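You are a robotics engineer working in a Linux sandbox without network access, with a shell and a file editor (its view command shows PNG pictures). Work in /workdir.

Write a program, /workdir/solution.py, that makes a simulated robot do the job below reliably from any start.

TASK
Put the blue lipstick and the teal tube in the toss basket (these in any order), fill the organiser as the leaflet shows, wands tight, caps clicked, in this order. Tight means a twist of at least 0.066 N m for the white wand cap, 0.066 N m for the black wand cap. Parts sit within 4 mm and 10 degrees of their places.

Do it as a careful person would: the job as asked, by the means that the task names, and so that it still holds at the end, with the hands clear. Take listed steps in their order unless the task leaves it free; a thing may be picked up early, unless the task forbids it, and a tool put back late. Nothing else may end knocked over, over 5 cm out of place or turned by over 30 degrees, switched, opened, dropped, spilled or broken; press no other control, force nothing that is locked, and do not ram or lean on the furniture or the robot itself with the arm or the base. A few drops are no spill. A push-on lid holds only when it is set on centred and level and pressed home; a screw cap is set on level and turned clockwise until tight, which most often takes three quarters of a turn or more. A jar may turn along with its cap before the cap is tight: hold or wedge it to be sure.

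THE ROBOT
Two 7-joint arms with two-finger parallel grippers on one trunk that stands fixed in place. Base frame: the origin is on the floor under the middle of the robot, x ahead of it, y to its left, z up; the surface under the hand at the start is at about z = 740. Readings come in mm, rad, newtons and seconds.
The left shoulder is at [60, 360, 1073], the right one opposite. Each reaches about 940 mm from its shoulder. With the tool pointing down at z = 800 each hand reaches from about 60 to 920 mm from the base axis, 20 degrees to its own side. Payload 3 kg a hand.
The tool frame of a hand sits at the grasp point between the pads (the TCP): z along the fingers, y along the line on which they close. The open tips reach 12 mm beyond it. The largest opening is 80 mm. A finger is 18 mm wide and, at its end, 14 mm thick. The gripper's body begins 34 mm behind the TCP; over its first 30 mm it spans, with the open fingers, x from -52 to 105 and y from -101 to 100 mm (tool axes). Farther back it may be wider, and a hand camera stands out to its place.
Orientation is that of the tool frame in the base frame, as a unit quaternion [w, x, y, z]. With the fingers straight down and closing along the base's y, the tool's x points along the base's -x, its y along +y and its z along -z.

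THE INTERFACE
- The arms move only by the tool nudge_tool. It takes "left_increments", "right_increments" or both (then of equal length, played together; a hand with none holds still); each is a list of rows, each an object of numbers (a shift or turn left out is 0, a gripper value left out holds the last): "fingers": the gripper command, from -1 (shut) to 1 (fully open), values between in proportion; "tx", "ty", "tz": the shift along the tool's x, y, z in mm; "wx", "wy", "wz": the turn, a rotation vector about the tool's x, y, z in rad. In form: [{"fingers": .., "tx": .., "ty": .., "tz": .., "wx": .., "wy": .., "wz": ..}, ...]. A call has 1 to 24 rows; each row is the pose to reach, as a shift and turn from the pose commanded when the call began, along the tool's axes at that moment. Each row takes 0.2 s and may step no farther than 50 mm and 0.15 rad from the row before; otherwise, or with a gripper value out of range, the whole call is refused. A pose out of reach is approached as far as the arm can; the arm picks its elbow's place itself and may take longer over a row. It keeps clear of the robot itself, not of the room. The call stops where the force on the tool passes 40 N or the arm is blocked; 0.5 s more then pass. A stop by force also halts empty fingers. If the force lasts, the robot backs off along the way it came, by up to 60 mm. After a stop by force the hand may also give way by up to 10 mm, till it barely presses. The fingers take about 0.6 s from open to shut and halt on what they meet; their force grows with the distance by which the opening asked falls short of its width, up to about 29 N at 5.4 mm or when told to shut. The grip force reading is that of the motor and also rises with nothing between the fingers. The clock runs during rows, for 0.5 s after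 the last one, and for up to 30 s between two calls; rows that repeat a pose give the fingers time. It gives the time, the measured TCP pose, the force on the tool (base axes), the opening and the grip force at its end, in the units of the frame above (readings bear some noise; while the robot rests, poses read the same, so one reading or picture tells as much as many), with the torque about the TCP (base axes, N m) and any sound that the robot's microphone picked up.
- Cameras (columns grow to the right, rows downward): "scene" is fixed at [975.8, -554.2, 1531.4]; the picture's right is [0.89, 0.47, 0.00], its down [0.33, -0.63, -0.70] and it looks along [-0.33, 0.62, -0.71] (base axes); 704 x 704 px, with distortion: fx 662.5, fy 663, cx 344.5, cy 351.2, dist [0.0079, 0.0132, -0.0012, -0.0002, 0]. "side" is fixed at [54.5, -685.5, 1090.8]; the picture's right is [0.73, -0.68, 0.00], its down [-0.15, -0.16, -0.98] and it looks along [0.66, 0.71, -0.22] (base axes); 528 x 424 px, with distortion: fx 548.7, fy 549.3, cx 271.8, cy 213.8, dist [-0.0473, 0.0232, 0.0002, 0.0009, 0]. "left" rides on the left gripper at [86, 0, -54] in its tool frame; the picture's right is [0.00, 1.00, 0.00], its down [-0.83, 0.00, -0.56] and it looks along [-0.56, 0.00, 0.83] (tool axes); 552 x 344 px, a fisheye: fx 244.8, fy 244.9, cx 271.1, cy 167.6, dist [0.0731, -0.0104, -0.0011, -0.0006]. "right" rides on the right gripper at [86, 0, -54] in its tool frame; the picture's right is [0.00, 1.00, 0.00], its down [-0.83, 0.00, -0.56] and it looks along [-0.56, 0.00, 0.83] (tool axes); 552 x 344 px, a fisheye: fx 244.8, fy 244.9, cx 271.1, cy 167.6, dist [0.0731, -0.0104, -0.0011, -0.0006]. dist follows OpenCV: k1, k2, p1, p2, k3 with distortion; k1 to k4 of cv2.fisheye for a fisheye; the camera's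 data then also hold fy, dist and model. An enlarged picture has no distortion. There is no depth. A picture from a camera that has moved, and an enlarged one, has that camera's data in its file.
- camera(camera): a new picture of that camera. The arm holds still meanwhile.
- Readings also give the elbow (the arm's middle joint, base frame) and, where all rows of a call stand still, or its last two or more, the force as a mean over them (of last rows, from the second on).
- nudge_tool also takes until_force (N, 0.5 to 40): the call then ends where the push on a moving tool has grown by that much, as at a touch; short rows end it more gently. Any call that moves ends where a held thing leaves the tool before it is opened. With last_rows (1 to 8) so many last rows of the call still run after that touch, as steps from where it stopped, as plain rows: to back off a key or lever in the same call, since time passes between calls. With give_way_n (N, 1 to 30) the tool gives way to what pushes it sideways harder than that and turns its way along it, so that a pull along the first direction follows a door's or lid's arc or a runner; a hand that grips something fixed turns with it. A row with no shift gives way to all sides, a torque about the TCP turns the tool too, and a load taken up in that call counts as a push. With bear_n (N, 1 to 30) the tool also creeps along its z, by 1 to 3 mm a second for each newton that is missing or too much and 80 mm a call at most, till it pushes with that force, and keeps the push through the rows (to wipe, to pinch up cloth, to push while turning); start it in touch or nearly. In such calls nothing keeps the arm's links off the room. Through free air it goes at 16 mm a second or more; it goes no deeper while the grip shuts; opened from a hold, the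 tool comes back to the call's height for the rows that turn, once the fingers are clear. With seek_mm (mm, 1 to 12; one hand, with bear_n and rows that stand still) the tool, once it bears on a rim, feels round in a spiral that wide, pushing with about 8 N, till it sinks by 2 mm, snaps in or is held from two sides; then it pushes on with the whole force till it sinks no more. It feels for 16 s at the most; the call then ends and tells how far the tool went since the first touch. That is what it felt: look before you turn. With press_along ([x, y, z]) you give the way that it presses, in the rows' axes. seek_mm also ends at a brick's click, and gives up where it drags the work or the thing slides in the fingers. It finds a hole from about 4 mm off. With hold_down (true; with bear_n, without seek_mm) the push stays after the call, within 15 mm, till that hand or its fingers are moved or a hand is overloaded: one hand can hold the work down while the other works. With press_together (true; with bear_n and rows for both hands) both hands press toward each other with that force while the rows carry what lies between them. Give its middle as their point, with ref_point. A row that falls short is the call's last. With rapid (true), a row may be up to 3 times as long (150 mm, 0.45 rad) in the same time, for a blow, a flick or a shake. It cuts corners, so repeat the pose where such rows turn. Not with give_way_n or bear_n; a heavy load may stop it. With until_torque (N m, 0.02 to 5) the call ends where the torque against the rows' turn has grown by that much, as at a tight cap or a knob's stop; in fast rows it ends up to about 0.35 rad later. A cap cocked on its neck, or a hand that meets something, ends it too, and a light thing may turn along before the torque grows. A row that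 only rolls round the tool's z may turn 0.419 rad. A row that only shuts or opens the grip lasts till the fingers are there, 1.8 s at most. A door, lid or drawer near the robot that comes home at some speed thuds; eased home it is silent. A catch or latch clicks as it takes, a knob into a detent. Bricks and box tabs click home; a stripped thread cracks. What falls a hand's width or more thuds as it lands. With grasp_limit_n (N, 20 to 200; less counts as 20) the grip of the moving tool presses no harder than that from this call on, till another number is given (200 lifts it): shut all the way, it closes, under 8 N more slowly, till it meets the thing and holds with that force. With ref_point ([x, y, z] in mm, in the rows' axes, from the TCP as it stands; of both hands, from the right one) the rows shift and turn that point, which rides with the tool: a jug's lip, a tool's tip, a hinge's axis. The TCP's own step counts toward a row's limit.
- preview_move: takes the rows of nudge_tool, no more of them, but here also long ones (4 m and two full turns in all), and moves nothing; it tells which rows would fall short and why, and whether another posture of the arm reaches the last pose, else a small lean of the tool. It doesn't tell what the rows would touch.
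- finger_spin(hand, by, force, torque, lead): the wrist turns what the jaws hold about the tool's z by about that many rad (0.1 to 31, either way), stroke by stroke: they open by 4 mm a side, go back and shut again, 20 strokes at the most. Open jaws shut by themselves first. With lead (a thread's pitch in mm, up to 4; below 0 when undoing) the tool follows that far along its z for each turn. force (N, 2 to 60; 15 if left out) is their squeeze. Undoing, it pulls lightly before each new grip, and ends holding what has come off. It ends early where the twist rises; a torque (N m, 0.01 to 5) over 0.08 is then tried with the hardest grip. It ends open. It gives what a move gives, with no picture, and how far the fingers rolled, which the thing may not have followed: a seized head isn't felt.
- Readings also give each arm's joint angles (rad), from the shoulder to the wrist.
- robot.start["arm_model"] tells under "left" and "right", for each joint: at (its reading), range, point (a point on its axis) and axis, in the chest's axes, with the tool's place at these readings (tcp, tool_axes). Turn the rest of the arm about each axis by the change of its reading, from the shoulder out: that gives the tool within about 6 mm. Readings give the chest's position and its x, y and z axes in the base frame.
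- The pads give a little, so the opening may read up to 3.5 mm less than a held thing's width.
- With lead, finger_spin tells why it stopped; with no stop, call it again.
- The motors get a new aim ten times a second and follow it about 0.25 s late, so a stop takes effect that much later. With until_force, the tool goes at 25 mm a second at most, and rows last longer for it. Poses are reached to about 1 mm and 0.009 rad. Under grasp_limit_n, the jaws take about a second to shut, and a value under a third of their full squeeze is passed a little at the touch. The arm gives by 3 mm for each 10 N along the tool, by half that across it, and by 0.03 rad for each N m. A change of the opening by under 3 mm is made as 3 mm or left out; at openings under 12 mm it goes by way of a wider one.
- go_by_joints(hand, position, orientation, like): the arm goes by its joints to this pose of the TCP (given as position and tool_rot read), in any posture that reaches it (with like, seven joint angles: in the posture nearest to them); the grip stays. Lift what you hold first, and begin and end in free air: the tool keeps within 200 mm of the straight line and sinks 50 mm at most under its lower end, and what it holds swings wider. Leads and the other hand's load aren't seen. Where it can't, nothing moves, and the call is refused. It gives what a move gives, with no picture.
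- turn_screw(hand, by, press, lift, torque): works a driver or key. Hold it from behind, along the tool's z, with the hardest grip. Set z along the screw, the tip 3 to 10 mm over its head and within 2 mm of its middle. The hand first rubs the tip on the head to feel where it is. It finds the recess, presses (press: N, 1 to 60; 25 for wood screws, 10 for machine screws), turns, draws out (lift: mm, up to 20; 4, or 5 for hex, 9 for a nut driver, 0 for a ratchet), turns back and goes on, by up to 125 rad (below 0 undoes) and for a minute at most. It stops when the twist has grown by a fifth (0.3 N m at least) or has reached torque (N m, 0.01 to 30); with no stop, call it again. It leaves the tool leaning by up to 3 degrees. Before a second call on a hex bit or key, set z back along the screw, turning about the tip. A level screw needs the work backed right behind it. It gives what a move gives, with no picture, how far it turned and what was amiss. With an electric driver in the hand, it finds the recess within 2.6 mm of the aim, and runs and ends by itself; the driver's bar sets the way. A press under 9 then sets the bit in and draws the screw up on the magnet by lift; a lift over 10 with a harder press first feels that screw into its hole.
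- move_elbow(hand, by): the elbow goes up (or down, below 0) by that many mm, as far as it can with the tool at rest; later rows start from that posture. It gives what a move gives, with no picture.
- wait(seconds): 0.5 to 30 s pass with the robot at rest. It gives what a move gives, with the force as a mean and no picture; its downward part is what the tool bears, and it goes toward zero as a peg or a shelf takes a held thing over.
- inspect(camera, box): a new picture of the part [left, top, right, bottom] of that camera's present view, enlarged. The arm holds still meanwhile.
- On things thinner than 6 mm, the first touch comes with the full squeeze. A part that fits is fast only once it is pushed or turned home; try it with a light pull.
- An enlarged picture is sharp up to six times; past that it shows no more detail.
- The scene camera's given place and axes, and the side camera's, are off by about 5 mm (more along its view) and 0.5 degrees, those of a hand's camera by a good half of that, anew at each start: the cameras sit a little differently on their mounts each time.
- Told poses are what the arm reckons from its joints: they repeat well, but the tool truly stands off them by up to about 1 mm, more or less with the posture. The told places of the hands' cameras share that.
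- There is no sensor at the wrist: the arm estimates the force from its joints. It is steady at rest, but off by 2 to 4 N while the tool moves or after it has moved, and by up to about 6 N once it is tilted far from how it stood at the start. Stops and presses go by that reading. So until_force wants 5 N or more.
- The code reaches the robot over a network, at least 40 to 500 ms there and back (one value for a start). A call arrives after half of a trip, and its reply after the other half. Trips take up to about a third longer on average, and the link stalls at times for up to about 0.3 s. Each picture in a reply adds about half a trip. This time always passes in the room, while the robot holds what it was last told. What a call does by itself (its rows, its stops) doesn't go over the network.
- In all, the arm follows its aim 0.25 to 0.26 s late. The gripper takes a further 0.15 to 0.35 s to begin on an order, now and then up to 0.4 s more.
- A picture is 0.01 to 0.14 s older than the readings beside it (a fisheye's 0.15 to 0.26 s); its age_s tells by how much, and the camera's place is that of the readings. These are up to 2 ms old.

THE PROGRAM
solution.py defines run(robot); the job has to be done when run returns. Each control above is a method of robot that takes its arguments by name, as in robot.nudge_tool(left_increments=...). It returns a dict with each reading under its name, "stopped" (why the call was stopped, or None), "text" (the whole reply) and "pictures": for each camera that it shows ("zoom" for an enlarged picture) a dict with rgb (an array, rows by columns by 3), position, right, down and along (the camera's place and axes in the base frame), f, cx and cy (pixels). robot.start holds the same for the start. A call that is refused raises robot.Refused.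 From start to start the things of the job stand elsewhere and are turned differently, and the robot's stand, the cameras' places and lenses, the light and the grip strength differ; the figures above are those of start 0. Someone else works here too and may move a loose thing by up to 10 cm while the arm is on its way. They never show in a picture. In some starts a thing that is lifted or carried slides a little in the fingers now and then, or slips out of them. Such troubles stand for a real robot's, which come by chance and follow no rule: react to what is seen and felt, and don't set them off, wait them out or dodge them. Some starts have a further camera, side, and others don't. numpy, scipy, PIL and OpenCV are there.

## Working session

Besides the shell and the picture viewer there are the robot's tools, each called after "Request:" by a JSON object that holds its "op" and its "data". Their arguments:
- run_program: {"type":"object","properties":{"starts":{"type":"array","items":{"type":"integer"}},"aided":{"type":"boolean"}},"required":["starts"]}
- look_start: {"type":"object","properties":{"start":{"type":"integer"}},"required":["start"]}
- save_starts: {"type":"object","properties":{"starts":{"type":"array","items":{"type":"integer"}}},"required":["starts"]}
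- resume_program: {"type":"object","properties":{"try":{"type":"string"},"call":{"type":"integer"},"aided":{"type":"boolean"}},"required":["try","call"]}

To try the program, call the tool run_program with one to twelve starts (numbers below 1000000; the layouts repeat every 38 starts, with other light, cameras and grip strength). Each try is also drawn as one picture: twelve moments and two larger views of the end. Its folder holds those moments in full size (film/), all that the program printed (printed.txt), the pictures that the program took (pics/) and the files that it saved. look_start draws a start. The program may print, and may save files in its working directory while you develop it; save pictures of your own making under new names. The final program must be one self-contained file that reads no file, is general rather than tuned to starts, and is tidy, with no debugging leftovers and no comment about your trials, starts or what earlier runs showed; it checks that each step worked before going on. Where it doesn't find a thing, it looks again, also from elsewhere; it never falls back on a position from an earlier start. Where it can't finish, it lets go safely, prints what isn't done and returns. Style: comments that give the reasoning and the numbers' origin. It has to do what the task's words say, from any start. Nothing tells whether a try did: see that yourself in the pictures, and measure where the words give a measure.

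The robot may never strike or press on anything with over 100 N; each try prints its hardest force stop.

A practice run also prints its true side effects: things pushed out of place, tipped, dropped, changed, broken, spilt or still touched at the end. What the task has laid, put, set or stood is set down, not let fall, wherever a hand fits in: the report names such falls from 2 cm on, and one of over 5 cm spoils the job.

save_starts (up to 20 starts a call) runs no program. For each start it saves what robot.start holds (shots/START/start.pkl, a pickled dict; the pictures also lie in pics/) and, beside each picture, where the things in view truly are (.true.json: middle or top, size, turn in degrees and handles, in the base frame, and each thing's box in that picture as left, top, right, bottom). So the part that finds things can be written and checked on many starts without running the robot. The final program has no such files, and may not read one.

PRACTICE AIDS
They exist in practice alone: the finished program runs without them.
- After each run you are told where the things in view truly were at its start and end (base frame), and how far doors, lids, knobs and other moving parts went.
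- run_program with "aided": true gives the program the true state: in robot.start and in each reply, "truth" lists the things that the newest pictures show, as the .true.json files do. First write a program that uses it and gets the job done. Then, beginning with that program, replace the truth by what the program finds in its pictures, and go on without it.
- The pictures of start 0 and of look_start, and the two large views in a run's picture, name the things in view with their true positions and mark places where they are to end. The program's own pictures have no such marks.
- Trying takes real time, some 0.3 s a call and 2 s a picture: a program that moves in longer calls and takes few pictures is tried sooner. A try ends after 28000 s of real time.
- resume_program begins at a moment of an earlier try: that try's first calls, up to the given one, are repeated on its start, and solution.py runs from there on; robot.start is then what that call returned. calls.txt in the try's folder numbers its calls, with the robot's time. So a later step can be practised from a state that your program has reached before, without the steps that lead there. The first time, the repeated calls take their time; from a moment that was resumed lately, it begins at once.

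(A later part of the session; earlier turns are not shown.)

```bash
cd /workdir; cat src/a_things.py src/b_see.py
```

```text
"""Sort the lip cosmetics: toss two, and fill the organiser as its leaflet shows.

The hand cameras do all the seeing. A survey finds the things by their colours, and the gold
frames of the organiser calibrate the cameras' mounts. Before every grip and every insertion
the edges of a solid model are fitted to a close picture. A planner picks the hand, its yaw and
its tilt by reach and clearance. Things are lowered by touch, and each step is checked.

Lengths are mm and angles degrees unless said otherwise; positions are in the base frame.
"""
import contextlib
import copy
import functools
import itertools
import math
from collections import namedtuple

import cv2
import numpy as np
from scipy.optimize import least_squares
from scipy.spatial import cKDTree
from scipy.spatial.transform import Rotation

TABLE = 740.0
X, Y, Z = np.eye(3)
HANDS = ('left', 'right')


class Trouble(Exception):
    """A step did not work; the text says what was seen or felt."""


class Blocked(Trouble):
    """An arm did not get to a pose."""


class Hidden(Trouble):
    """A picture shows too little of a thing to tell whether it is there."""


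def turn(axis, degrees):
    return Rotation.from_rotvec(np.asarray(axis) * math.radians(degrees)).as_matrix()


def unit(v):
    return v / (np.linalg.norm(v, axis=-1, keepdims=True) + 1e-9)


def wrap(angle, period=360):
    return (angle + period / 2) % period - period / 2


def bearing(v):
    return math.degrees(math.atan2(v[1], v[0]))


def table_grid(xs, ys, height=0.0):
    x, y = np.meshgrid(xs, ys, indexing='ij')
    return np.stack([x, y, np.full(x.shape, TABLE + height)], -1)


# ----------------------------------------------------------------------------- the things
# A thing is a stack of parts along its own z. A part runs from height z0 to z1; its section
# is a rounded rectangle with the half sizes `foot` at z0 and `head` at z1. `rims` names the
# rims that make a sharp edge in a picture: 'f' the foot, 'b' and 'n' the back and the near half
# of the head. All sizes were measured in close pictures.
class Part(namedtuple('Part', 'z0 z1 foot head corner rims colour')):
    def half(self, height):
        share = np.clip((height - self.z0) / (self.z1 - self.z0), 0, 1)
        return np.array(self.foot) * (1 - share) + np.array(self.head) * share


# `marks` are the heights at which its colours tell it from afar, `grips` those at which the TCP
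# may take it, `width` what the pads meet there, `period` the turn after which it looks the same.
class Kind(namedtuple('Kind', 'parts marks grips width period')):
    def part_at(self, height):
        return min(self.parts, key=lambda part: max(part.z0 - height, height - part.z1))

    def bands(self, heights):
        """(height, half sizes, colour) at each of the heights."""
        return [(h, self.part_at(h).half(h), self.part_at(h).colour) for h in heights]


BEVEL = 0.3  # upper rims are rounded, which draws their outline in by this much


def rod(z0, z1, radius, rims, colour):
    return Part(z0, z1, (radius, radius), (radius, radius), radius, rims, colour)


def bar(z0, z1, half, corner, rims, colour):
    return Part(z0, z1, (half, half), (half, half), corner, rims, colour)


def open_lipstick(case, sleeve, top=68):
    """Taken by its sleeve, so that the pads never touch the soft bullet."""
    parts = [rod(0.6, 32, 9.9, 'fb', case), rod(32, 54, 7.6, 'b', sleeve), rod(54, top, 6.1, 'f', 'bullet')]
    return Kind(parts, (8, 24, 44, 57), (53, 58), 15.2, 0)


def lipstick_cap(colour):
    return Kind([rod(0, 44, 9.9, 'fb', colour)], (7, 22, 38), (39, 43, 48), 20, 0)


def open_bottle(colour):
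    """The glass is hard to see, so the model is the cream, the shoulder, the neck and its mouth."""
    parts = [bar(6, 58, 8.3, 2.7, 'fb', colour), bar(57.2, 58, 9.7, 2.5, 'bn', colour),
             rod(57, 66, 3.8, 'fbn', 'black'), rod(65.9, 66, 2.8, 'bn', 'black')]
    return Kind(parts, (12, 25, 38, 52), (53, 57, 62), 19, 90)


def sealed_bottle(colour, cap):
    parts = [bar(6, 56.5, 8.2, 2.5, 'f', colour), bar(56.5, 98, 9.5, 3, 'fbn', cap)]
    return Kind(parts, (12, 26, 42, 72, 90), (90, 94), 19, 90)


def wand(colour, tip):
    parts = [rod(0, 12, 1.8, 'f', tip), rod(12, 46, 1.25, '', 'white'),
             bar(46, 50, 9.5, 3, 'f', colour), bar(50, 86, 9.5, 3, 'fbn', colour)]
    return Kind(parts, (62, 72, 82), (80, 83), 19, 90)


KINDS = {
    'blue lipstick': open_lipstick('blue', 'gold', top=60),
    'teal tube': Kind([rod(0, 18, 9.5, 'f', 'white'), Part(18, 82, (9, 9), (0.7, 13.3), 9, 'fb', 'teal')],
                      (24, 45, 68), (58,), 19, 180),
    'pink lip cream': open_bottle('pink'),
    'purple lip cream': open_bottle('purple'),
    'orange lip cream': sealed_bottle('orange', 'gold'),
    'brown lip cream': sealed_bottle('brown', 'silver'),
    'white wand cap': wand('white', 'pink'),
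    'black wand cap': wand('black', 'purple'),
    'gold lipstick': open_lipstick('gold', 'silver'),
    'black lipstick': open_lipstick('black', 'gold'),
    'red lipstick': open_lipstick('red', 'gold'),
    'green lipstick': Kind([rod(0, 76, 9.9, 'fb', 'green')], (8, 20, 52, 68), (70, 74), 20, 0),
    'gold cap': lipstick_cap('gold'),
    'black cap': lipstick_cap('black'),
    'red cap': lipstick_cap('red'),
    'organiser': Kind([Part(0, 30, (90, 50), (90, 50), 2, '', 'marble')], (), (), 0, 360),
    'basket': Kind([Part(0, 54, (56, 33), (66, 42.5), 13, 'fbn', 'grey')], (), (), 0, 180),
    'stand': Kind([Part(0, 58, (39, 18), (39, 18), 1, 'fbn', 'wood')], (), (), 0, 360),
}

# The leaflet, read from the organiser's front (the side marked KEEP, its -y): the cell of each
# thing in the organiser's frame, and what goes on what.
CELLS = {'pink lip cream': (-60, 26), 'orange lip cream': (-20, 26),
         'purple lip cream': (20, 26), 'brown lip cream': (60, 26),
         'gold lipstick': (-60, -20), 'black lipstick': (-20, -20),
         'red lipstick': (20, -20), 'green lipstick': (60, -20)}
WANDS = {'white wand cap': 'pink lip cream', 'black wand cap': 'purple lip cream'}
CAPS = {'gold cap': 'gold lipstick', 'black cap': 'black lipstick', 'red cap': 'red lipstick'}
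TOSS = ('teal tube', 'blue lipstick')  # the tube first: should it fall over, it needs the whole floor
LOOSE = (*TOSS, *CELLS, *CAPS)
ORDER = (*TOSS, *list(CELLS)[:4], *WANDS, *list(CELLS)[4:], *CAPS)
BASES = {**dict.fromkeys(TOSS, 'basket'), **dict.fromkeys(CELLS, 'organiser'), **WANDS, **CAPS}
CELL_FLOOR = 10.0    # above the organiser's underside
GIRTH = 9.7          # the height of a lying thing's axis: all are 19 to 20 across
FRAME_HALF = 13.6    # from a cell's middle to the middle of the 2 mm gold line round it
WAND_HOLES = {'white wand cap': (-22.5, 0, 12), 'black wand cap': (22.5, 0, 12)}  # tips in the stand


def section(half, corner, count):
    """Evenly spaced points round a rounded rectangle."""
    corner = min(corner, *half)
    angles = (np.arange(65) + 0.5) * math.pi / 32
    ring = np.stack([np.cos(angles), np.sin(angles)], 1)
    ring = np.sign(ring) * (np.array(half) - corner) + corner * ring
    run = np.r_[0, np.cumsum(np.linalg.norm(np.diff(ring, axis=0), axis=1))]
    at = np.arange(count) * run[-1] / count
    return np.stack([np.interp(at, run, ring[:, 0]), np.interp(at, run, ring[:, 1])], 1)


class Body:
    """A thing at a place: `foot` is the middle of its underside, `axes` holds its x, y, z."""

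    def __init__(self, name, foot, axes=np.eye(3)):
        self.name, self.kind = name, KINDS[name]
        self.foot, self.axes = np.array(foot, float), np.array(axes, float)
        self.height = self.kind.parts[-1].z1
        self.lean = math.degrees(math.acos(np.clip(self.axes[2, 2], -1, 1)))
        self.lying = self.lean > 12
        self.yaw = bearing(self.axes[:, 2 if self.lying else 0])  # of a lying thing: from its foot to its head
        self.middle = self.point(self.height / 2 * Z)

    def point(self, local):
        return self.foot + np.asarray(local, float) @ self.axes.T

    def local(self, points):
        return (np.asarray(points, float) - self.foot) @ self.axes

    def moved(self, shift=np.zeros(3), rotation=np.eye(3), pivot=None):
        pivot = self.foot if pivot is None else pivot
        return Body(self.name, pivot + rotation @ (self.foot - pivot) + shift, rotation @ self.axes)

    def distance(self, points):
        """From its surface, below zero inside."""
        p = self.local(points)
        nearest = np.inf
        for part in self.kind.parts:
            half = part.half(p[..., 2:])
            corner = np.minimum(part.corner, half.min(-1))
            q = np.abs(p[..., :2]) - half + corner[..., None]
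            side = np.linalg.norm(np.maximum(q, 0), axis=-1) + np.minimum(q.max(-1), 0) - corner
            end = np.maximum(part.z0 - p[..., 2], p[..., 2] - part.z1)
            outside = np.hypot(np.maximum(side, 0), np.maximum(end, 0))
            nearest = np.minimum(nearest, outside + np.minimum(np.maximum(side, end), 0))
        return nearest

    def hides(self, points, eye):
        """Which of the points it hides from the eye: each ray is walked where it passes near."""
        size = math.hypot(self.height / 2, max(math.hypot(*p.head) for p in self.kind.parts))
        rays = unit(eye - points)
        along = ((self.middle - points) * rays).sum(1)
        near = np.linalg.norm(points + along[:, None] * rays - self.middle, axis=1) < size
        steps = np.maximum(along[near, None] + np.linspace(-size, size, 60), 1.0)
        hidden = np.zeros(len(points), bool)
        hidden[near] = (self.distance(points[near, None] + steps[..., None] * rays[near, None]) < -0.45).any(1)
        return hidden

    def edges(self, eye):
        """Points on its rims and on its outline as seen from the eye, and their tangents."""
        points, tangents = [], []
        if self.name == 'organiser':
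            for cell, side, along in itertools.product(CELLS.values(), (X, Y, -X, -Y), range(-9, 10, 3)):
                tangents.append(np.cross(Z, side))
                points.append(np.r_[cell, self.height] + FRAME_HALF * side + along * tangents[-1])
            return self.point(points), np.array(tangents) @ self.axes.T
        view = self.local(eye)[:2]
        for part in self.kind.parts:
            ends = []
            for z, half, bevel, back, near in ((part.z0, part.foot, 0, 'f', 'f'), (part.z1, part.head, BEVEL, 'b', 'n')):
                ring = np.c_[section(half, part.corner, 192), np.full(192, z)]
                sight = ring[:, :2] - view
                aside = np.arctan2(sight[:, 0] * view[1] - sight[:, 1] * view[0], -sight @ view)
                ends.append(ring[[aside.argmin(), aside.argmax()]])
                along = unit(np.roll(ring, -1, 0) - np.roll(ring, 1, 0))
                outward = np.cross(along, Z)
                sharp = np.where((outward[:, :2] * sight).sum(1) < 0, near in part.rims, back in part.rims)
                sharp &= np.arange(192) % (4 if max(half) > 5 else 8) == 0
                points += list((ring - bevel * (Z + outward))[sharp])
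                tangents += list(along[sharp])
            for low, high in zip(*ends):
                for share in np.linspace(0, 1, int((part.z1 - part.z0) / 2.5) + 3)[1:-1]:
                    points.append(low + share * (high - low))
                    tangents.append(unit(high - low))
        points, tangents = self.point(points), np.array(tangents) @ self.axes.T
        seen = ~self.hides(points, eye)
        return points[seen], tangents[seen]

    def skin(self):
        """Points on its surface, some 5 mm apart, for clearance checks. Bottles get their glass."""
        points = [(x, y, 30) for x in range(-80, 81, 10) for y in range(-40, 41, 10)] * (self.name == 'organiser')
        for part in self.kind.parts:
            for z in np.linspace(part.z0, part.z1, int((part.z1 - part.z0) / 8) + 2):
                half = part.half(z)
                half = np.maximum(half, 9.5) if 'cream' in self.name and half[0] > 5 else half
                ring = section(half, part.corner, max(12, int(half.sum() * 0.8)))
                points += [(*p, z) for p in ring]
        return self.point(points)


def resting(name, place, yaw, lying=False):
    """Standing or lying on a floor, with its foot over that place on it. The tube lies on its
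    cap's shoulder and its flat tail, which has it droop by 7.8 degrees."""
    if not lying:
        return Body(name, place, turn(Z, yaw))
    droop = 7.8 * (name == 'teal tube')
    return Body(name, np.add(place, (GIRTH + 18 * math.sin(math.radians(droop))) * Z), turn(Z, yaw) @ turn(Y, 90 + droop))


@functools.lru_cache(64)
def hand_boxes(gap):
    """The hand as boxes (low corner, high corner) in tool axes: the sizes given for it, made
    finer from pictures of one hand taken by the other. The first six are the fingers."""
    finger = [((-9, 0, -5), (9, 14, 12)), ((-10, 0, -14), (10, 20, -5)), ((-11, 0, -34), (11, 27, -14))]
    boxes = [np.array(box) + Y * gap / 2 for box in finger]
    boxes += [np.sort(box * (1, -1, 1), axis=0) for box in boxes]
    boxes += [((-21, -101, -50), (21, 101, -34)), ((-26, -101, -75), (26, 101, -50)),
              ((-33, -101, -105), (33, 101, -75)),                                   # body
              ((-52, -25, -80), (-20, 25, -41)),                                     # box on its back
              ((76, -17, -85), (106, 17, -47)), ((20, -13, -102), (90, 13, -66)),    # camera, stalk
              ((-62, -62, -280), (62, 62, -100))]                                    # wrist
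    return np.array(boxes, float)


# ----------------------------------------------------------------------------- pictures
# Colours as (lightness, red - green, blue - green), in natural logs of the ratio to the white
# table, which cancels the light and the camera's cast. The values are medians of the things.
COLOURS = {'red': (-1.0, 0.72, 0.06), 'pink': (-0.5, 0.46, 0.18), 'purple': (-0.7, 0.23, 0.33),
           'blue': (-1.0, -0.13, 0.48), 'teal': (-0.6, -0.47, 0.08), 'green': (-1.2, -0.21, -0.19),
           'gold': (-0.3, 0.10, -0.46), 'wood': (-0.62, 0.18, -0.31), 'orange': (-0.65, 0.45, -0.23),
           'brown': (-0.8, 0.21, -0.08), 'marble': (-0.15, 0.19, -0.03), 'bullet': (-0.9, 0.68, 0.06),
           'black': (-1.45, 0, 0), 'grey': (-0.8, 0, 0.02), 'silver': (-0.3, 0.03, -0.03),
           'white': (-0.3, 0.02, -0.03), 'table': (0, 0, 0)}
PALE = ('white', 'silver')  # these can't be told from the table


def derived(method):
    """For the images that a view derives from its picture: each is worked out once."""
    @functools.wraps(method)
    def image(view, *key):
        if (method, key) not in view.images:
            view.images[method, key] = method(view, *key)
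        return view.images[method, key]
    return image


class View:
    """A picture of a hand camera. `tool` is the hand's (position, axes, gap) at that moment,
    `white` the table's colour in this camera, `mount` the correction of the camera's place."""

    def __init__(self, picture, tool, white, mount):
        self.picture, self.tool, self.white = picture, tool, white
        self.remount(mount)
        self.usable = self._usable()
        self.images = {}

    def remount(self, mount):
        """`mount`: a shift (mm) and a turn (mrad) of the camera, in its own axes."""
        told = np.array([self.picture[key] for key in ('right', 'down', 'along')])
        self.eye = self.picture['position'] + mount[:3] @ told
        self.axes = Rotation.from_rotvec(mount[3:] / 1000).as_matrix() @ told

    def project(self, points):
        p, c = self.picture, (np.asarray(points, float) - self.eye) @ self.axes.T
        if p.get('model') == 'fisheye':
            radius = np.hypot(c[..., 0], c[..., 1]) + 1e-9
            angle = np.minimum(np.arctan2(radius, c[..., 2]), 1.5)
            scale = angle * np.polyval([*p['dist'][::-1], 1], angle * angle) / radius
        else:
            scale = 1 / np.maximum(c[..., 2], 1e-3)
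        return c[..., :2] * scale[..., None] * (p['f'], p.get('fy', p['f'])) + (p['cx'], p['cy'])

    def _usable(self):
        """1 where the picture shows the room: not the hand itself, nor the lens's dark rim."""
        rows, columns = self.picture['rgb'].shape[:2]
        mask = np.ones((rows, columns), np.uint8)
        position, axes, gap = self.tool
        lattice = np.array(list(itertools.product((0, 0.5, 1), repeat=3)))
        for low, high in hand_boxes(gap)[:7]:
            pixels = self.project(position + (low - 0.7 + lattice * (high - low + 1.4)) @ axes.T)
            cv2.fillConvexPoly(mask, cv2.convexHull(np.clip(pixels, -9999, 9999).astype(np.int32)), 0)
        if self.picture.get('model') == 'fisheye':
            v, u = np.ogrid[:rows, :columns]
            mask[np.hypot(u - self.picture['cx'], v - self.picture['cy']) > 1.08 * self.picture['f']] = 0
        return mask.astype(np.float32)

    def without(self, hulls):
        """A copy in which all that lies within the outline of each set of points is unusable."""
        view = copy.copy(self)
        view.usable = self.usable.copy()
        for points in hulls:
            pixels = self.project(points[(points - self.eye) @ self.axes[2] > 10])
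            if len(pixels):
                cv2.fillConvexPoly(view.usable, cv2.convexHull(np.clip(pixels, -9999, 9999).astype(np.int32)), 0)
        view.usable = cv2.erode(view.usable, np.ones((3, 3)))
        return view

    @staticmethod
    def read(image, pixels):
        """The image at these pixels, zero outside it."""
        flat = np.asarray(pixels, np.float32).reshape(-1, 2)
        padded = np.resize(flat, (-(-len(flat) // 512), 512, 2))  # remap wants a small rectangle
        values = cv2.remap(image, padded, None, cv2.INTER_LINEAR).reshape(-1, *image.shape[2:])
        return values[:len(flat)].reshape(pixels.shape[:-1] + image.shape[2:])

    def sample(self, image, points):
        return self.read(image, self.project(points))

    def shows(self, points):
        return self.sample(self.usable, points) > 0.99

    def blurred(self, width):
        return cv2.GaussianBlur((self.picture['rgb'] / self.white).astype(np.float32), (0, 0), width)

    @derived
    def smooth(self):
        return self.blurred(0.8)

    @derived
    def tones(self):
        """Lightness, red and blue, as in COLOURS. Exposure and shadows change, so lightness is
        counted from the table in this picture."""
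        logs = np.log(self.blurred(0.7) * 150 + 10)
        light, red, blue = logs.mean(2), logs[..., 0] - logs[..., 1], logs[..., 2] - logs[..., 1]
        neutral = (np.hypot(red, blue) < 0.1) & (self.usable > 0)
        return light - (np.percentile(light[neutral], 65) if neutral.mean() > 0.15 else math.log(140)), red, blue

    @derived
    def _colour(self, name):
        """Shade, gloss and blur change lightness and saturation much more than hue, so the tolerance
        is narrow only across the hue. In bytes, as a survey has some 200 such images."""
        (light, red, blue), (own_light, own_red, own_blue) = self.tones(), COLOURS[name]
        strength, light = math.hypot(own_red, own_blue), light - own_light
        if strength > 0.1:
            along = np.maximum((red * own_red + blue * own_blue) / strength, 0.01)
            across = (red * own_blue - blue * own_red) / strength
            spread = 0.02 + along * (0.3 if name == 'bullet' else 0.09)
            miss = (np.log(along / strength) / 0.42) ** 2 + (across / spread) ** 2 + (light / 0.35) ** 2
        else:
            light = {'black': np.maximum(light, 0), 'table': np.minimum(light, 0)}.get(name, light)
            spread = 0.05 if name in ('table', 'grey') else 0.1
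            miss = ((red - own_red) ** 2 + (blue - own_blue) ** 2) / spread ** 2 + (light / 0.33) ** 2
        return np.rint(255 * np.exp(-miss / 2)).astype(np.uint8)

    def colour(self, name):
        """How well each pixel matches a colour, 0 to 1."""
        return self._colour(name) * np.float32(1 / 255)

    @derived
    def gold(self):
        """Yellowness, in which the organiser's frames stand out from both marble and holes."""
        return np.maximum(-self.tones()[2], 0)

    @derived
    def reddish(self):
        return np.clip(self.tones()[1] / 0.12, 0, 1)

    @derived
    def bare(self):
        """1 where nothing but the table shows."""
        return cv2.erode((self.colour('table') > 0.25).astype(np.float32), np.ones((3, 3)))

    def profiles(self, points, tangents, reach, gold):
        """Edge strength (0 to 1) along the normal of each model edge, out to `reach` mm.
        Returns it with the pixels, the normals and the scale in pixels a mm."""
        pixels = self.project(points)
        along = unit(self.project(points + 0.1 * tangents) - pixels)
        normals = along[:, ::-1] * (1, -1)
        scale = self.picture['f'] / np.median(np.linalg.norm(points - self.eye, axis=1))
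        half, span = int(reach * scale) + 2, max(2, round(2 * scale)) if gold else 1
        line = pixels[:, None] + np.arange(-half - span, half + span + 1)[:, None] * normals[:, None]
        image = self.gold() if gold else self.smooth()
        values = sum(self.read(image, line + aside * along[:, None]) for aside in (-1.5, 0, 1.5)) / 3
        before, after = values[:, :-2 * span], values[:, 2 * span:]
        if gold:  # the middle of a line 2 mm wide
            values = cv2.GaussianBlur(values, (0, 1), 0.6 * scale)
            strength = np.maximum(values[:, span:-span] - (before + after) / 2, 0) / 0.08
        else:  # a step, with a change of colour counting double since shadows have none
            grey = (after - before).mean(2)
            tint = ((after - before - grey[..., None]) ** 2).sum(2)
            strength = np.sqrt(grey ** 2 + 2 * tint) / (cv2.blur((before + after).mean(2) / 2, (9, 1)) + 0.3) / 0.06
        return strength / (1 + strength) * (self.read(self.usable, line[:, span:-span]) > 0.99), pixels, normals, scale


# ----------------------------------------------------------------------------- fitting edges
Fit = namedtuple('Fit', 'body quality matches')
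# How a fit may move a body. It searches the plane of the first two columns of `frame` and turns
# about the third; `slack` is the expected error of its 3 shifts (mm) and 3 turns (degrees).
Freedom = namedtuple('Freedom', 'frame pivot slack')


def visible_edges(view, body, others):
    points, tangents = body.edges(view.eye)
    keep = view.shows(points)
    for other in others:
        if other.name != body.name and np.linalg.norm(other.foot - body.foot) < 200:
            keep &= ~other.hides(points, view.eye)
    return points[keep], tangents[keep]


def edge_rates(view, points, pixels, normals, freedom):
    """How many pixels each edge moves along its normal for a mm, or a degree, of each freedom."""
    moves = [np.broadcast_to(axis, points.shape) for axis in freedom.frame.T]
    moves += [np.cross(axis, points - freedom.pivot) * math.pi / 180 for axis in freedom.frame.T]
    return np.stack([((view.project(points + 0.1 * m) - pixels) * normals).sum(1) * 10 for m in moves], 1)


def search_edges(views, body, others, freedom, reach):
    """The shift within `reach` that lays the most model edges on edges of the pictures."""
    steps = np.linspace(-reach, reach, 2 * int(min(reach / 0.4, 20)) + 1)
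    shifts = np.array(list(itertools.product(steps, steps)))
    total, count = np.zeros(len(shifts)), 0
    for view in views:
        points, tangents = visible_edges(view, body, others)
        if len(points) < 8:
            continue
        strength, pixels, normals, scale = view.profiles(points, tangents, 1.5 * reach + 1, body.name == 'organiser')
        strength = cv2.dilate(strength, np.ones((1, 2 * int(scale * (steps[1] - steps[0]) * 0.6) + 1)))
        strength -= strength.mean(1, keepdims=True)  # an edge in a busy place proves little
        offsets = edge_rates(view, points, pixels, normals, freedom)[:, :2] @ shifts.T
        index = np.clip(np.rint(offsets).astype(int) + strength.shape[1] // 2, 0, strength.shape[1] - 1)
        total += np.take_along_axis(strength, index, 1).sum(0)
        count += len(points)
    return total.max() / (count + 10), body.moved(freedom.frame[:, :2] @ shifts[total.argmax()])


def refine_edges(views, body, others, freedom, windows=(1.2, 0.8, 0.5, 0.4)):
    """Robust least squares on the nearest edges, in ever narrower windows (mm)."""
    done, fit = np.zeros(6), Fit(body, 0.0, [])
    for window in windows:
        rates, misses, weights, matches = [], [], [], []
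        for view in views:
            points, tangents = visible_edges(view, body, others)
            if len(points) < 8:
                continue
            strength, pixels, normals, scale = view.profiles(points, tangents, 2 * window, body.name == 'organiser')
            offsets = np.arange(1, strength.shape[1] - 1) - strength.shape[1] // 2
            before, at, after = strength[:, :-2], strength[:, 1:-1], strength[:, 2:]
            peaks = at * (at >= before) * (at > after) * np.exp(-(offsets / max(window * scale, 1.2)) ** 2 / 2)
            pick = np.arange(len(peaks)), peaks.argmax(1)
            bend = np.minimum(before[pick] - 2 * at[pick] + after[pick], -1e-6)
            found = offsets[pick[1]] + np.clip((before[pick] - after[pick]) / bend / 2, -0.5, 0.5)
            rates.append(edge_rates(view, points, pixels, normals, freedom) / scale)
            misses.append(found / scale)
            weights.append(np.clip(peaks[pick] * 2.5 - 0.5, 0, 1))
            matches.append((view, body.local(points), pixels + found[:, None] * normals, normals / scale, weights[-1]))
        if not rates:
            break
        rates, misses, weights = map(np.concatenate, (rates, misses, weights))
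        prior, step = np.diag(1 / np.square(freedom.slack)), np.zeros(6)
        for _ in range(4):
            w = weights / (1 + ((misses - rates @ step) / (window / 2)) ** 2) / 0.4 ** 2
            step = np.linalg.solve(rates.T @ (w[:, None] * rates) + prior, rates.T @ (w * misses) - prior @ done)
        done += step
        rotation = Rotation.from_rotvec(freedom.frame @ np.radians(step[3:])).as_matrix()
        body = body.moved(freedom.frame @ step[:3], rotation, freedom.pivot)
        fit = Fit(body, weights.sum() / (len(weights) + 10), matches)
    return fit


def fit_edges(views, body, others, freedom, reach, turns=(0,)):
    """Search, then refine. `quality` is the share of the model's edges that were found."""
    starts = [body.moved(rotation=turn(freedom.frame[:, 2], t), pivot=freedom.pivot) for t in turns]
    found = sorted((search_edges(views, start, others, freedom, reach) for start in starts), key=lambda f: -f[0])
    return max((refine_edges(views, start, others, freedom) for _, start in found[:2]), key=lambda f: f.quality)


def fit_held(view, load, others, pivot):
    """The grip tells a held thing's place better than a picture does along the camera's sight.
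    What it can't tell is how far the thing has slid along itself since, nor its lean of a degree
    or so towards one finger, so these are searched for; what is known already gets a head start."""
    freedom = Freedom(load.axes[:, [0, 2, 1]], pivot, (0.15, 0.5, 0.3, 0.3, 0.3, 0.3))

    def best(known, guesses):
        fits = [refine_edges([view], body, others, freedom, (0.8, 0.5)) for body in (known, *guesses)]
        return max(fits, key=lambda fit: fit.quality + 0.07 * (fit is fits[0]))

    slid = best(load, [load.moved(-slide * load.axes[:, 2]) for slide in range(-8, 17) if abs(slide) > 1]).body
    return best(slid, [slid.moved(rotation=turn(slid.axes[:, 0], lean), pivot=pivot) for lean in (-1, 1)])


def fit_resting(views, body, others, reach, spin=4, head_start=0):
    """For a thing that stands or lies at a known height, and may have turned by `spin`. Gloss
    makes false edges, so the place where it is known to be can be given a head start."""
    spin = min(spin, 16 if body.lying else body.kind.period / 2)
    turns = np.linspace(-spin, spin, 2 * math.ceil(spin / (4 if spin < 20 else 9)) + 1)
    freedom = Freedom(np.eye(3), body.middle, (20, 20, 0.001, 0.001, 0.001, 20 if spin else 0.001))
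    found = fit_edges(views, body, others, freedom, reach, turns)
    stayed = refine_edges(views, body, others, freedom) if head_start else found
    return stayed if stayed.quality + head_start > found.quality else found
```

```bash
kill 7346; cd /workdir; cat src/c_find.py src/c_gone.py
```

```text
# ----------------------------------------------------------------------------- finding by colour
AREA = (330, 1030, -520, 700)  # the table as far as the hands reach: x from, to, y from, to
# The leaflet is an A3 sheet leaning back at 60 degrees. Its reddish drawings of the organiser
# cover these rectangles: across from, to (rightward from its middle), up from, to.
DRAWINGS = ((-192, -110, 36, 68), (-90, 43, 30, 84), (58, 196, 34, 108), (-194, -105, 178, 212),
            (-88, -6, 176, 208), (14, 96, 176, 208), (114, 196, 176, 208))
LEAFLET_UP = np.array([0.5, 0, 0.866])


def likeness(views, name, feet):
    """For each of the feet, how much the pictures look as if that thing stood there, 0 to 1: its
    colour bands must be where they belong, and stop at its outline."""
    kind = KINDS[name]
    bands = kind.bands(kind.marks)
    first, last = bands[0], bands[-1]
    total, weight = np.zeros(len(feet)), np.zeros(len(feet))
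    for view in views:
        sight = view.eye - (feet + 30 * Z)
        facing = unit(sight * (1, 1, 0))
        aside = np.cross(Z, facing)
        match, shown = 0, np.ones(len(feet), bool)
        for height, half, colour in bands:
            pixels = view.project(feet + height * Z + half[0] * facing)
            match += np.log(0.04 + view.read(view.colour(colour), pixels))
            shown &= view.read(view.usable, pixels) > 0.99
        match = np.exp(match / len(bands)) - 0.04
        beyond = [(first[2], (first[0] + 10) * Z + side * 15 * aside) for side in (-1, 1)]
        beyond += [(first[2], -8 * Z + 13 * facing), (last[2], (kind.parts[-1].z1 + 8) * Z - 13 * facing)]
        for colour, offset in beyond:
            if colour not in PALE:
                match *= 1 - 0.6 * view.sample(view.colour(colour), feet + offset)
        # A view counts for more when it is near and shows the thing from the side.
        worth = shown * (unit(sight) * facing).sum(1) * (300 / np.linalg.norm(sight, axis=1)) ** 2
        total += worth * match
        weight += worth
    return total / (weight + 0.2)


def blend(views, image_of, points, doubt=0.03):
    """The mean over the views that show each point, the near ones counting for more."""
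    total = weight = 0
    for view in views:
        pixels = view.project(points)
        worth = view.read(view.usable, pixels) * (300 / np.linalg.norm(points - view.eye, axis=-1)) ** 3
        total, weight = total + worth * view.read(image_of(view), pixels), weight + worth
    return total / (weight + doubt)


def nearest(views, point, count=4):
    """The views that show the point from closest."""
    return sorted(views, key=lambda view: (not view.shows(point), np.linalg.norm(view.eye - point)))[:count]


def top_pattern(name, u, v):
    """Where a big thing's top has its colour, and the regions where it must not."""
    half = KINDS[name].parts[0].head
    out = np.maximum(abs(u) - half[0], abs(v) - half[1])
    around = (out > 5) & (out < 14)
    if name == 'organiser':
        cell = np.min([np.maximum(abs(u - x), abs(v - y)) for x, y in CELLS.values()], 0)
        return (out < -1) & (cell > 15), [cell < 11, around]
    return (out < -1) & (out > -12), [around]


def find_big(views, name, count):
    """The `count` best places for the organiser, the basket or the stand, as (score, body),
    by matching its top in the plane at its height."""
    grid = table_grid(np.arange(AREA[0] - 100, AREA[1] + 100, 3.0), np.arange(AREA[2] - 100, AREA[3] + 100, 3.0),
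                      KINDS[name].parts[0].z1)
    image = blend(views, lambda view: view.colour(KINDS[name].parts[0].colour), grid).astype(np.float32)
    offsets = table_grid(*[np.arange(-120, 121, 3.0)] * 2) * (1, 1, 0)
    yaws, scores = np.arange(0, 180, 5), []
    for yaw in yaws:
        inside, outsides = top_pattern(name, *(offsets @ turn(Z, yaw)).transpose(2, 0, 1)[:2])
        pattern = inside / inside.sum() - sum(o / o.sum() for o in outsides) / len(outsides)
        scores.append(cv2.filter2D(image, -1, pattern.astype(np.float32), borderType=cv2.BORDER_CONSTANT))
    best, found = np.max(scores, 0), []
    for _ in range(count):
        at = np.unravel_index(best.argmax(), best.shape)
        yaw = yaws[np.argmax([score[at] for score in scores])]
        found.append((best[at], Body(name, (*grid[at][:2], TABLE), turn(Z, yaw))))
        best[np.linalg.norm(grid - grid[at], axis=-1) < 50] = -1
    return found


def fit_big(views, name, known, contents):
    """The organiser or the basket: the best by its edges of the likely places and the known one.
    The organiser's ends look alike, so it is taken to have turned by less than a quarter."""
    guesses = [body for _, body in find_big(views, name, 3)]
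    if known:
        guesses = [known] + [resting(name, body.foot, known.yaw + wrap(body.yaw - known.yaw, 180)) for body in guesses]
    fits = [fit_resting(nearest(views, body.foot), body, contents, 9) for body in guesses]
    return max(fits, key=lambda fit: fit.quality)


def facing_front(views, organiser):
    """The cells look the same from both sides; the gold word KEEP marks the front."""
    flipped = organiser.moved(rotation=turn(Z, 180), pivot=organiser.point((0, 3, 0)))
    word = np.array([(x, y, 30) for x in range(-18, 19) for y in range(-46, -37)], float)
    return max((organiser, flipped), key=lambda body: blend(views, View.gold, body.point(word)).mean())


def find_leaflet(views):
    """The leaflet as (middle of its foot, axes), by sweeping its plane through the pictures."""
    across, up = np.arange(-AREA[3], -AREA[2], 6.0), np.arange(8, 225, 8.0)
    u, v = np.meshgrid(np.arange(-222, 223, 6.0), up, indexing='ij')
    pattern = sum((u > a) & (u < b) & (v > c) & (v < d) for a, b, c, d in DRAWINGS).astype(np.float32)

    def match(x, yaw):
        axes = turn(Z, yaw)
        points = (x, 0, TABLE) - across[:, None, None] * axes[:, 1] + up[:, None] * (axes @ LEAFLET_UP)
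        image = blend(views, View.reddish, points).astype(np.float32)
        scores = cv2.matchTemplate(image, pattern, cv2.TM_CCOEFF_NORMED)[:, 0]
        return scores.max(), x, yaw, (x, 0, TABLE) - (across[scores.argmax()] + 222) * axes[:, 1]

    _, x, _, _ = max(match(x, 0) for x in range(700, 1080, 10))
    _, _, yaw, foot = max(match(x + dx, yaw) for dx in range(-15, 16, 3) for yaw in range(-4, 5))
    return foot, turn(Z, yaw)


def leaflet_points(foot, axes):
    """Its face and the sides of its easel, set proud by the sweep's error of 4 mm and 2 degrees."""
    face = [u * Y + v * LEAFLET_UP for u in range(-216, 217, 12) for v in range(0, 301, 12)]
    sides = [(0.5 * v, u, h) for u in (-216, 216) for v in range(0, 301, 30) for h in np.arange(0, 0.866 * v, 20)]
    points = np.array(face + sides)
    return foot + (points - (4 + 0.03 * abs(points[:, 1:2])) * X) @ axes.T


def under_leaflet(leaflet, points, margin):
    local = (points - leaflet[0]) @ leaflet[1]
    return (local[..., 0] > -margin) & (abs(local[..., 1]) < 216 + margin)


def covered(views, grid, leaflet):
    """Where on the grid something hides the table: beyond its front edge, and not the leaflet."""
    bare = blend(views, View.bare, grid + 8 * Z) > 0.55
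    return ~bare & (np.cumsum(bare, 0) > 3) & ~under_leaflet(leaflet, grid, 5), bare


def find_clutter(views, known, leaflet):
    """What else stands about, as points on its hull, and the spots where the table is clear.
    Where the table is hidden something stands, no higher than where the pictures see past it."""
    grid = table_grid(np.arange(AREA[0], AREA[1] + 30, 10.0), np.arange(AREA[2], AREA[3] + 100, 10.0))
    taken, bare = covered(views, grid, leaflet)
    taken &= ~under_leaflet(leaflet, grid, 25)
    for body in known:
        taken &= body.distance(grid + 15 * Z) > 25
    taken = cv2.morphologyEx(taken.astype(np.uint8), cv2.MORPH_OPEN, np.ones((2, 2))) > 0
    levels = np.arange(15, 280, 15.0)
    solid = np.zeros(taken.shape + levels.shape, bool)
    solid[taken] = np.cumsum(blend(views, View.bare, grid[taken][:, None] + levels[:, None] * Z) > 0.4, 1) == 0
    core = np.all([np.roll(solid, s, axis) for axis, s in ((0, 1), (0, -1), (1, 1), (1, -1), (2, -1))], 0)
    clear = cv2.erode((bare & ~under_leaflet(leaflet, grid, 0)).astype(np.uint8), np.ones((9, 9)), borderValue=0) > 0
    return (grid[:, :, None] + levels[:, None] * Z)[solid & ~core], grid[clear]


def open_places(views, known, leaflet):
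    """Where on the table a small thing could be: not bare, and not taken by a known thing."""
    feet = table_grid(np.arange(*AREA[:2], 3.0), np.arange(*AREA[2:], 3.0))
    feet = feet[covered(views, feet, leaflet)[0]]
    for body in known:
        feet = feet[body.distance(feet + 12 * Z) > 8]
    return feet


def find_standing(views, names, feet):
    """Gives each name its best place, as {name: (score, body)}. The surest goes first, and no
    two share a place."""
    scores, found = {name: likeness(views, name, feet) for name in names}, {}
    while scores and len(feet):
        name = max(scores, key=lambda n: scores[n].max())
        score = scores.pop(name)
        apart = np.linalg.norm(feet - feet[score.argmax()], axis=1)
        peak = np.maximum(score - 0.7 * score.max(), 0) * (apart < 12) + 1e-9 * (apart == 0)
        found[name] = score.max(), Body(name, peak @ feet / peak.sum())
        for other in scores.values():
            other *= apart > 18
    return found


def area_in_basket(view, name, basket):
    """How many square mm of the basket's floor show the thing's colour."""
    floor = basket.point([(x, y, 12) for x in range(-56, 57, 2) for y in range(-33, 34, 2)])
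    return 4 * (view.sample(view.colour(telling_part(name).colour) * view.usable, floor) > 0.3).sum()


def fit_stand(views, stand, others, reach):
    """Fits the stand by its own edges; the quality also counts the two wands in their holes."""
    wands = [wand_in(stand, name) for name in WANDS]
    fit = fit_resting(views, stand, others + wands, reach)
    caps = [fit_resting(views, wand_in(fit.body, name), [fit.body] + wands, 3) for name in WANDS]
    return fit._replace(quality=math.prod(f.quality for f in caps + [fit]) ** (1 / 3))


def find_stand(views, near, known):
    """The fit of the wand stand. A black cap over wood marks one end, and the wood tells
    which way it runs from there. Other things have these colours too, so places close to the
    point `near` are tried first, and the edges decide."""
    def wood(points):
        return blend(views, lambda view: view.colour('wood'), points)

    feet = table_grid(np.arange(*AREA[:2], 3.0), np.arange(*AREA[2:], 3.0)).reshape(-1, 3)
    score = likeness(views, 'black wand cap', feet + 12 * Z) * wood(feet + 25 * Z)
    score /= 1 + (np.linalg.norm(feet - near, axis=1) / 300) ** 2
    inside = [(x, y, z) for x in (-33, -11, 11, 33) for y in (-12, 12) for z in (15, 45)]
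    found = [fit_stand(nearest(views, known.foot), known, [], 4)] if known else []
    for _ in range(3):
        end = feet[score.argmax()]
        score *= np.linalg.norm(feet - end, axis=1) > 50
        stands = [Body('stand', end + (x, y, 0) - turn(Z, yaw) @ (22.5 * X), turn(Z, yaw))
                  for yaw in range(0, 360, 6) for x in (-6, 0, 6) for y in (-6, 0, 6)]
        stand = stands[wood(np.array([s.point(inside) for s in stands])).mean(1).argmax()]
        found.append(fit_stand(nearest(views, end), stand, [], 9))
    return max(found, key=lambda f: f.quality)


def wand_in(stand, name):
    return Body(name, stand.point(WAND_HOLES[name]), stand.axes)


def calibrate(views, organiser):
    """The mount of one camera from its pictures of the organiser, taken at different yaws: only
    the true mount lets all of them agree on where the organiser is. Returns (mount, organiser)."""
    matches = []
    for view in views:
        loose = Freedom(np.eye(3), organiser.point((0, 0, 30)), (20, 20, 10, 1, 1, 10))
        starts = [fit_edges([view], organiser.moved(lift * Z), [], loose, 16, (-4, 0, 4)) for lift in (-6, 0, 6)]
        fit = refine_edges([view], max(starts, key=lambda f: f.quality).body, [], loose)
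        if fit.quality < 0.3:
            raise Trouble('the organiser is not clear in a calibration picture')
        matches += fit.matches

    def placed(x):
        return organiser.moved((x[6], x[7], 0), turn(Z, x[8]))

    def misses(x):
        result = [x[:3] / 6, x[3:6] / 10]  # the mounts are off by some mm and some mrad
        for view, points, pixels, normals, weights in matches:
            view.remount(x[:6])
            result.append(((view.project(placed(x).point(points)) - pixels) * normals).sum(1) * weights / 0.3)
        return np.concatenate(result)

    solution = least_squares(misses, np.zeros(9), loss='soft_l1')
    if np.percentile(abs(solution.fun[6:]), 80) > 1.5:
        raise Trouble('the calibration pictures disagree about the organiser')
    return solution.x[:6], placed(solution.x)


# ----------------------------------------------------------------------------- finding what has fallen
FLOORS = TABLE, TABLE + CELL_FLOOR, TABLE + 30  # the table, a cell, the organiser's top


def telling_part(name):
    """The longest part that has a colour; of the white wand that is its tip."""
    return max((part for part in KINDS[name].parts if part.colour not in PALE), key=lambda part: part.z1 - part.z0)


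def masked(views, bodies, sheet):
    """The views without the leaflet and the known things, save those that a thing can lie in or on."""
    hulls = [body.skin for body in bodies if body.name not in ('organiser', 'basket')] + [sheet]
    return [view.without(hulls) for view in views]


def colour_spots(views, earlier, name, near):
    """Points in space at which the views agree on the thing's colour, and the earlier ones did
    not, the best first. `near` is where it was lost."""
    grid = np.stack([table_grid(np.arange(*AREA[:2], 4.0), np.arange(*AREA[2:], 4.0), h) for h in range(10, 71, 10)])

    def image(view):
        return cv2.dilate(view.colour(telling_part(name).colour), np.ones((3, 3)))

    score = blend(views, image, grid, doubt=1) - 0.8 * blend(earlier, image, grid, doubt=1)
    score /= 1 + (np.linalg.norm((grid - near)[..., :2], axis=-1) / 300) ** 2
    while score.max() > 0.05:
        spot = grid[np.unravel_index(score.argmax(), score.shape)]
        yield spot
        score[np.linalg.norm((grid - spot)[..., :2], axis=-1) < 40] = 0


def agreement(views, name, feet, axes, margin):
    """For many poses at once: does the thing's colour show `margin` inside its outline and not
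    that far outside, and is there a step between the two? What is hidden counts neither way."""
    kind = KINDS[name]
    low, high = kind.parts[0].z0, kind.parts[-1].z1
    bands = kind.bands(np.linspace(low + 3, high - 3, 8))
    total = 0
    for view in views:
        sight = unit(view.eye - feet - high / 2 * axes)
        slant = (sight * axes).sum(1, keepdims=True)
        facing, along = unit(sight - slant * axes), unit(axes - slant * sight)
        aside = np.cross(axes, facing)
        marks = [(feet + h * axes + side * half.mean() * aside, side * aside, half.mean(), colour)
                 for h, half, colour in bands for side in (-1, 1)]
        for (h, half, colour), side in zip(kind.bands((low, high)), (-1, 1)):
            marks += [(feet + h * axes - side * np.sign(slant) * half.min() * facing, side * along, 9, colour)] * 2
        for points, outward, radius, colour in marks:
            inner, outer = view.project(points - min(margin, radius) * outward), view.project(points + margin * outward)
            a, b = view.read(view.smooth(), inner), view.read(view.smooth(), outer)
            step = np.linalg.norm(a - b, axis=1) / ((a + b).mean(1) / 2 + 0.3)
            match = view.read(view.colour(colour), inner)
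            if colour not in PALE:
                match = 2 * match - view.read(view.colour(colour), outer)
            total += view.read(view.usable, inner) * view.read(view.usable, outer) * (
                (0.3 if colour in PALE else 0.5) * match + step / (step + 0.2) - 0.45)
    return total / (len(views) * len(marks))


def posed(name, foot, axis, roll=0):
    lean = math.degrees(math.acos(np.clip(axis[2], -1, 1)))
    return Body(name, foot, turn(Z, bearing(axis)) @ turn(Y, lean) @ turn(Z, roll))


def search_pose(views, name, spot):
    """Poses for a thing that has its colour at the spot, the best first. Poses are drawn at random,
    most of them level or upright; then ever closer round the best, in several separate groups."""
    part, random, length = telling_part(name), np.random.default_rng(0), KINDS[name].parts[-1].z1
    cube = spot + np.array(list(itertools.product(range(-16, 17, 2), repeat=3)))
    weight = blend(views, lambda view: view.colour(part.colour), cube, doubt=3) ** 3 + 1e-9
    groups, count = 8, 1500
    axes = random.normal(size=(groups, count, 3))
    axes[:4, :, 2], axes[4] = 0, 9 * Z
    axes = unit(axes)
    feet = random.choice(cube, (groups, count), p=weight / weight.sum()) - random.uniform(part.z0, part.z1, (groups, count, 1)) * axes
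    for margin in (4, 3, 2.5, 2, 1.5, 1.5):
        score = agreement(views, name, feet.reshape(-1, 3), axes.reshape(-1, 3), margin).reshape(groups, -1)
        score -= np.minimum(feet, feet + length * axes)[..., 2] < TABLE - 3
        best = np.arange(groups)[:, None], np.argsort(-score)[:, :20]
        found = [(feet[best][i, 0], axes[best][i, 0]) for i in np.argsort(-score.max(1))]
        feet, heads = (np.repeat(ends[best], 20, 1) for ends in (feet, feet + length * axes))
        feet, heads = (ends + random.normal(0, margin / 2, ends.shape) for ends in (feet, heads))
        axes = unit(heads - feet)
        feet = (feet + heads - length * axes) / 2
    return found


def settled(body):
    """The thing as it would be if it stood, or lay, squarely on the nearest floor."""
    if body.lean < 25:
        floor = min(FLOORS, key=lambda z: abs(z - body.foot[2]))
        return resting(body.name, (*body.middle[:2], floor), bearing(body.axes[:, 0]))
    floor = min(FLOORS[::2], key=lambda z: abs(z + GIRTH - body.middle[2]))
    level = resting(body.name, (0, 0, floor), bearing(body.axes[:, 2]), lying=True)
    return level.moved((body.middle - level.middle) * (1, 1, 0))


def flipped(body):
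    return body.moved(rotation=turn(body.axes[:, 1], 180), pivot=body.middle)


def headward(views, body):
    """Above zero if a cap or the sealed lipstick, whose outlines are the same either way round,
    has its ends the right way. A cap's bore is darker than its colour by 1.1 or more, its top by
    0.55 at most. The lipstick's seam and print make the half at its foot the rougher one."""
    total, ring = 0.0, np.c_[section((1, 1), 1, 32), np.zeros(32)]
    for view in views:
        sight = unit(body.local(view.eye) - body.height / 2 * Z)
        if body.name in CAPS:
            end = body.point(np.multiply.outer((2, 4, 6), ring) + body.height * (sight[2] > 0) * Z)
            light = view.sample(view.tones()[0], end)[view.shows(end)] - COLOURS[body.kind.parts[0].colour][0]
            if len(light) > 30 and abs(sight[2]) > 0.2:
                total += sight[2] * np.clip(np.median(light) + 0.85, -0.5, 0.5)
        else:
            side = body.point(9.9 * ring[ring @ unit(sight * (1, 1, 0)) > 0.5, None] + np.outer(np.arange(12, 64.1, 0.5), Z))
            light, shown = view.sample(view.tones()[0], side), view.shows(side)
            rough = np.minimum(abs(light[:, :-4] + light[:, 4:] - 2 * light[:, 2:-2]), 0.3) * (shown & shown[:, ::-1])[:, 2:-2]
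            total += 10 * (rough - rough[:, ::-1])[:, :rough.shape[1] // 2 - 8].mean()
    return total


def fit_anyhow(views, name, spot, guesses, others, sheet):
    """The best fit of a thing that has its colour at the spot, however it stands, lies or leans.
    Resting squarely is likelier than leaning, so those poses and the guesses get a head start."""
    clear = masked(views, others, sheet)
    others = [body for body in others if body.name != 'basket']  # it is hollow
    period, leaning = KINDS[name].period, []
    for foot, axis in search_pose(clear, name, spot)[:4]:
        bodies = [posed(name, foot, axis, roll) for roll in range(0, period or 1, 30)]
        free = [Freedom(body.axes, body.middle, (5, 5, 5, 8, 8, 15 if period else 0.001)) for body in bodies]
        leaning.append(max((refine_edges(views, body, others, freedom, (2, 1.4, 1, 0.7, 0.5))
                            for body, freedom in zip(bodies, free)), key=lambda fit: fit.quality))
    square = [fit_resting(views, body, others, 3, 180 * (body.lean < 1) + 4) for body in guesses + [settled(fit.body) for fit in leaning]]
    fits = square + leaning
    scores = agreement(clear, name, np.array([fit.body.foot for fit in fits]), np.array([fit.body.axes[:, 2] for fit in fits]), 1.5)
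    best = fits[np.argmax([fit.quality + score / 2 + 0.1 * (i < len(square)) for i, (fit, score) in enumerate(zip(fits, scores))])]
    if len(best.body.kind.parts) == 1 and headward(clear, best.body) < -0.3 * best.body.axes[2, 2]:  # upright is likelier
        return best._replace(body=flipped(best.body))
    return bestbash: kill: (7346) - No such process
```

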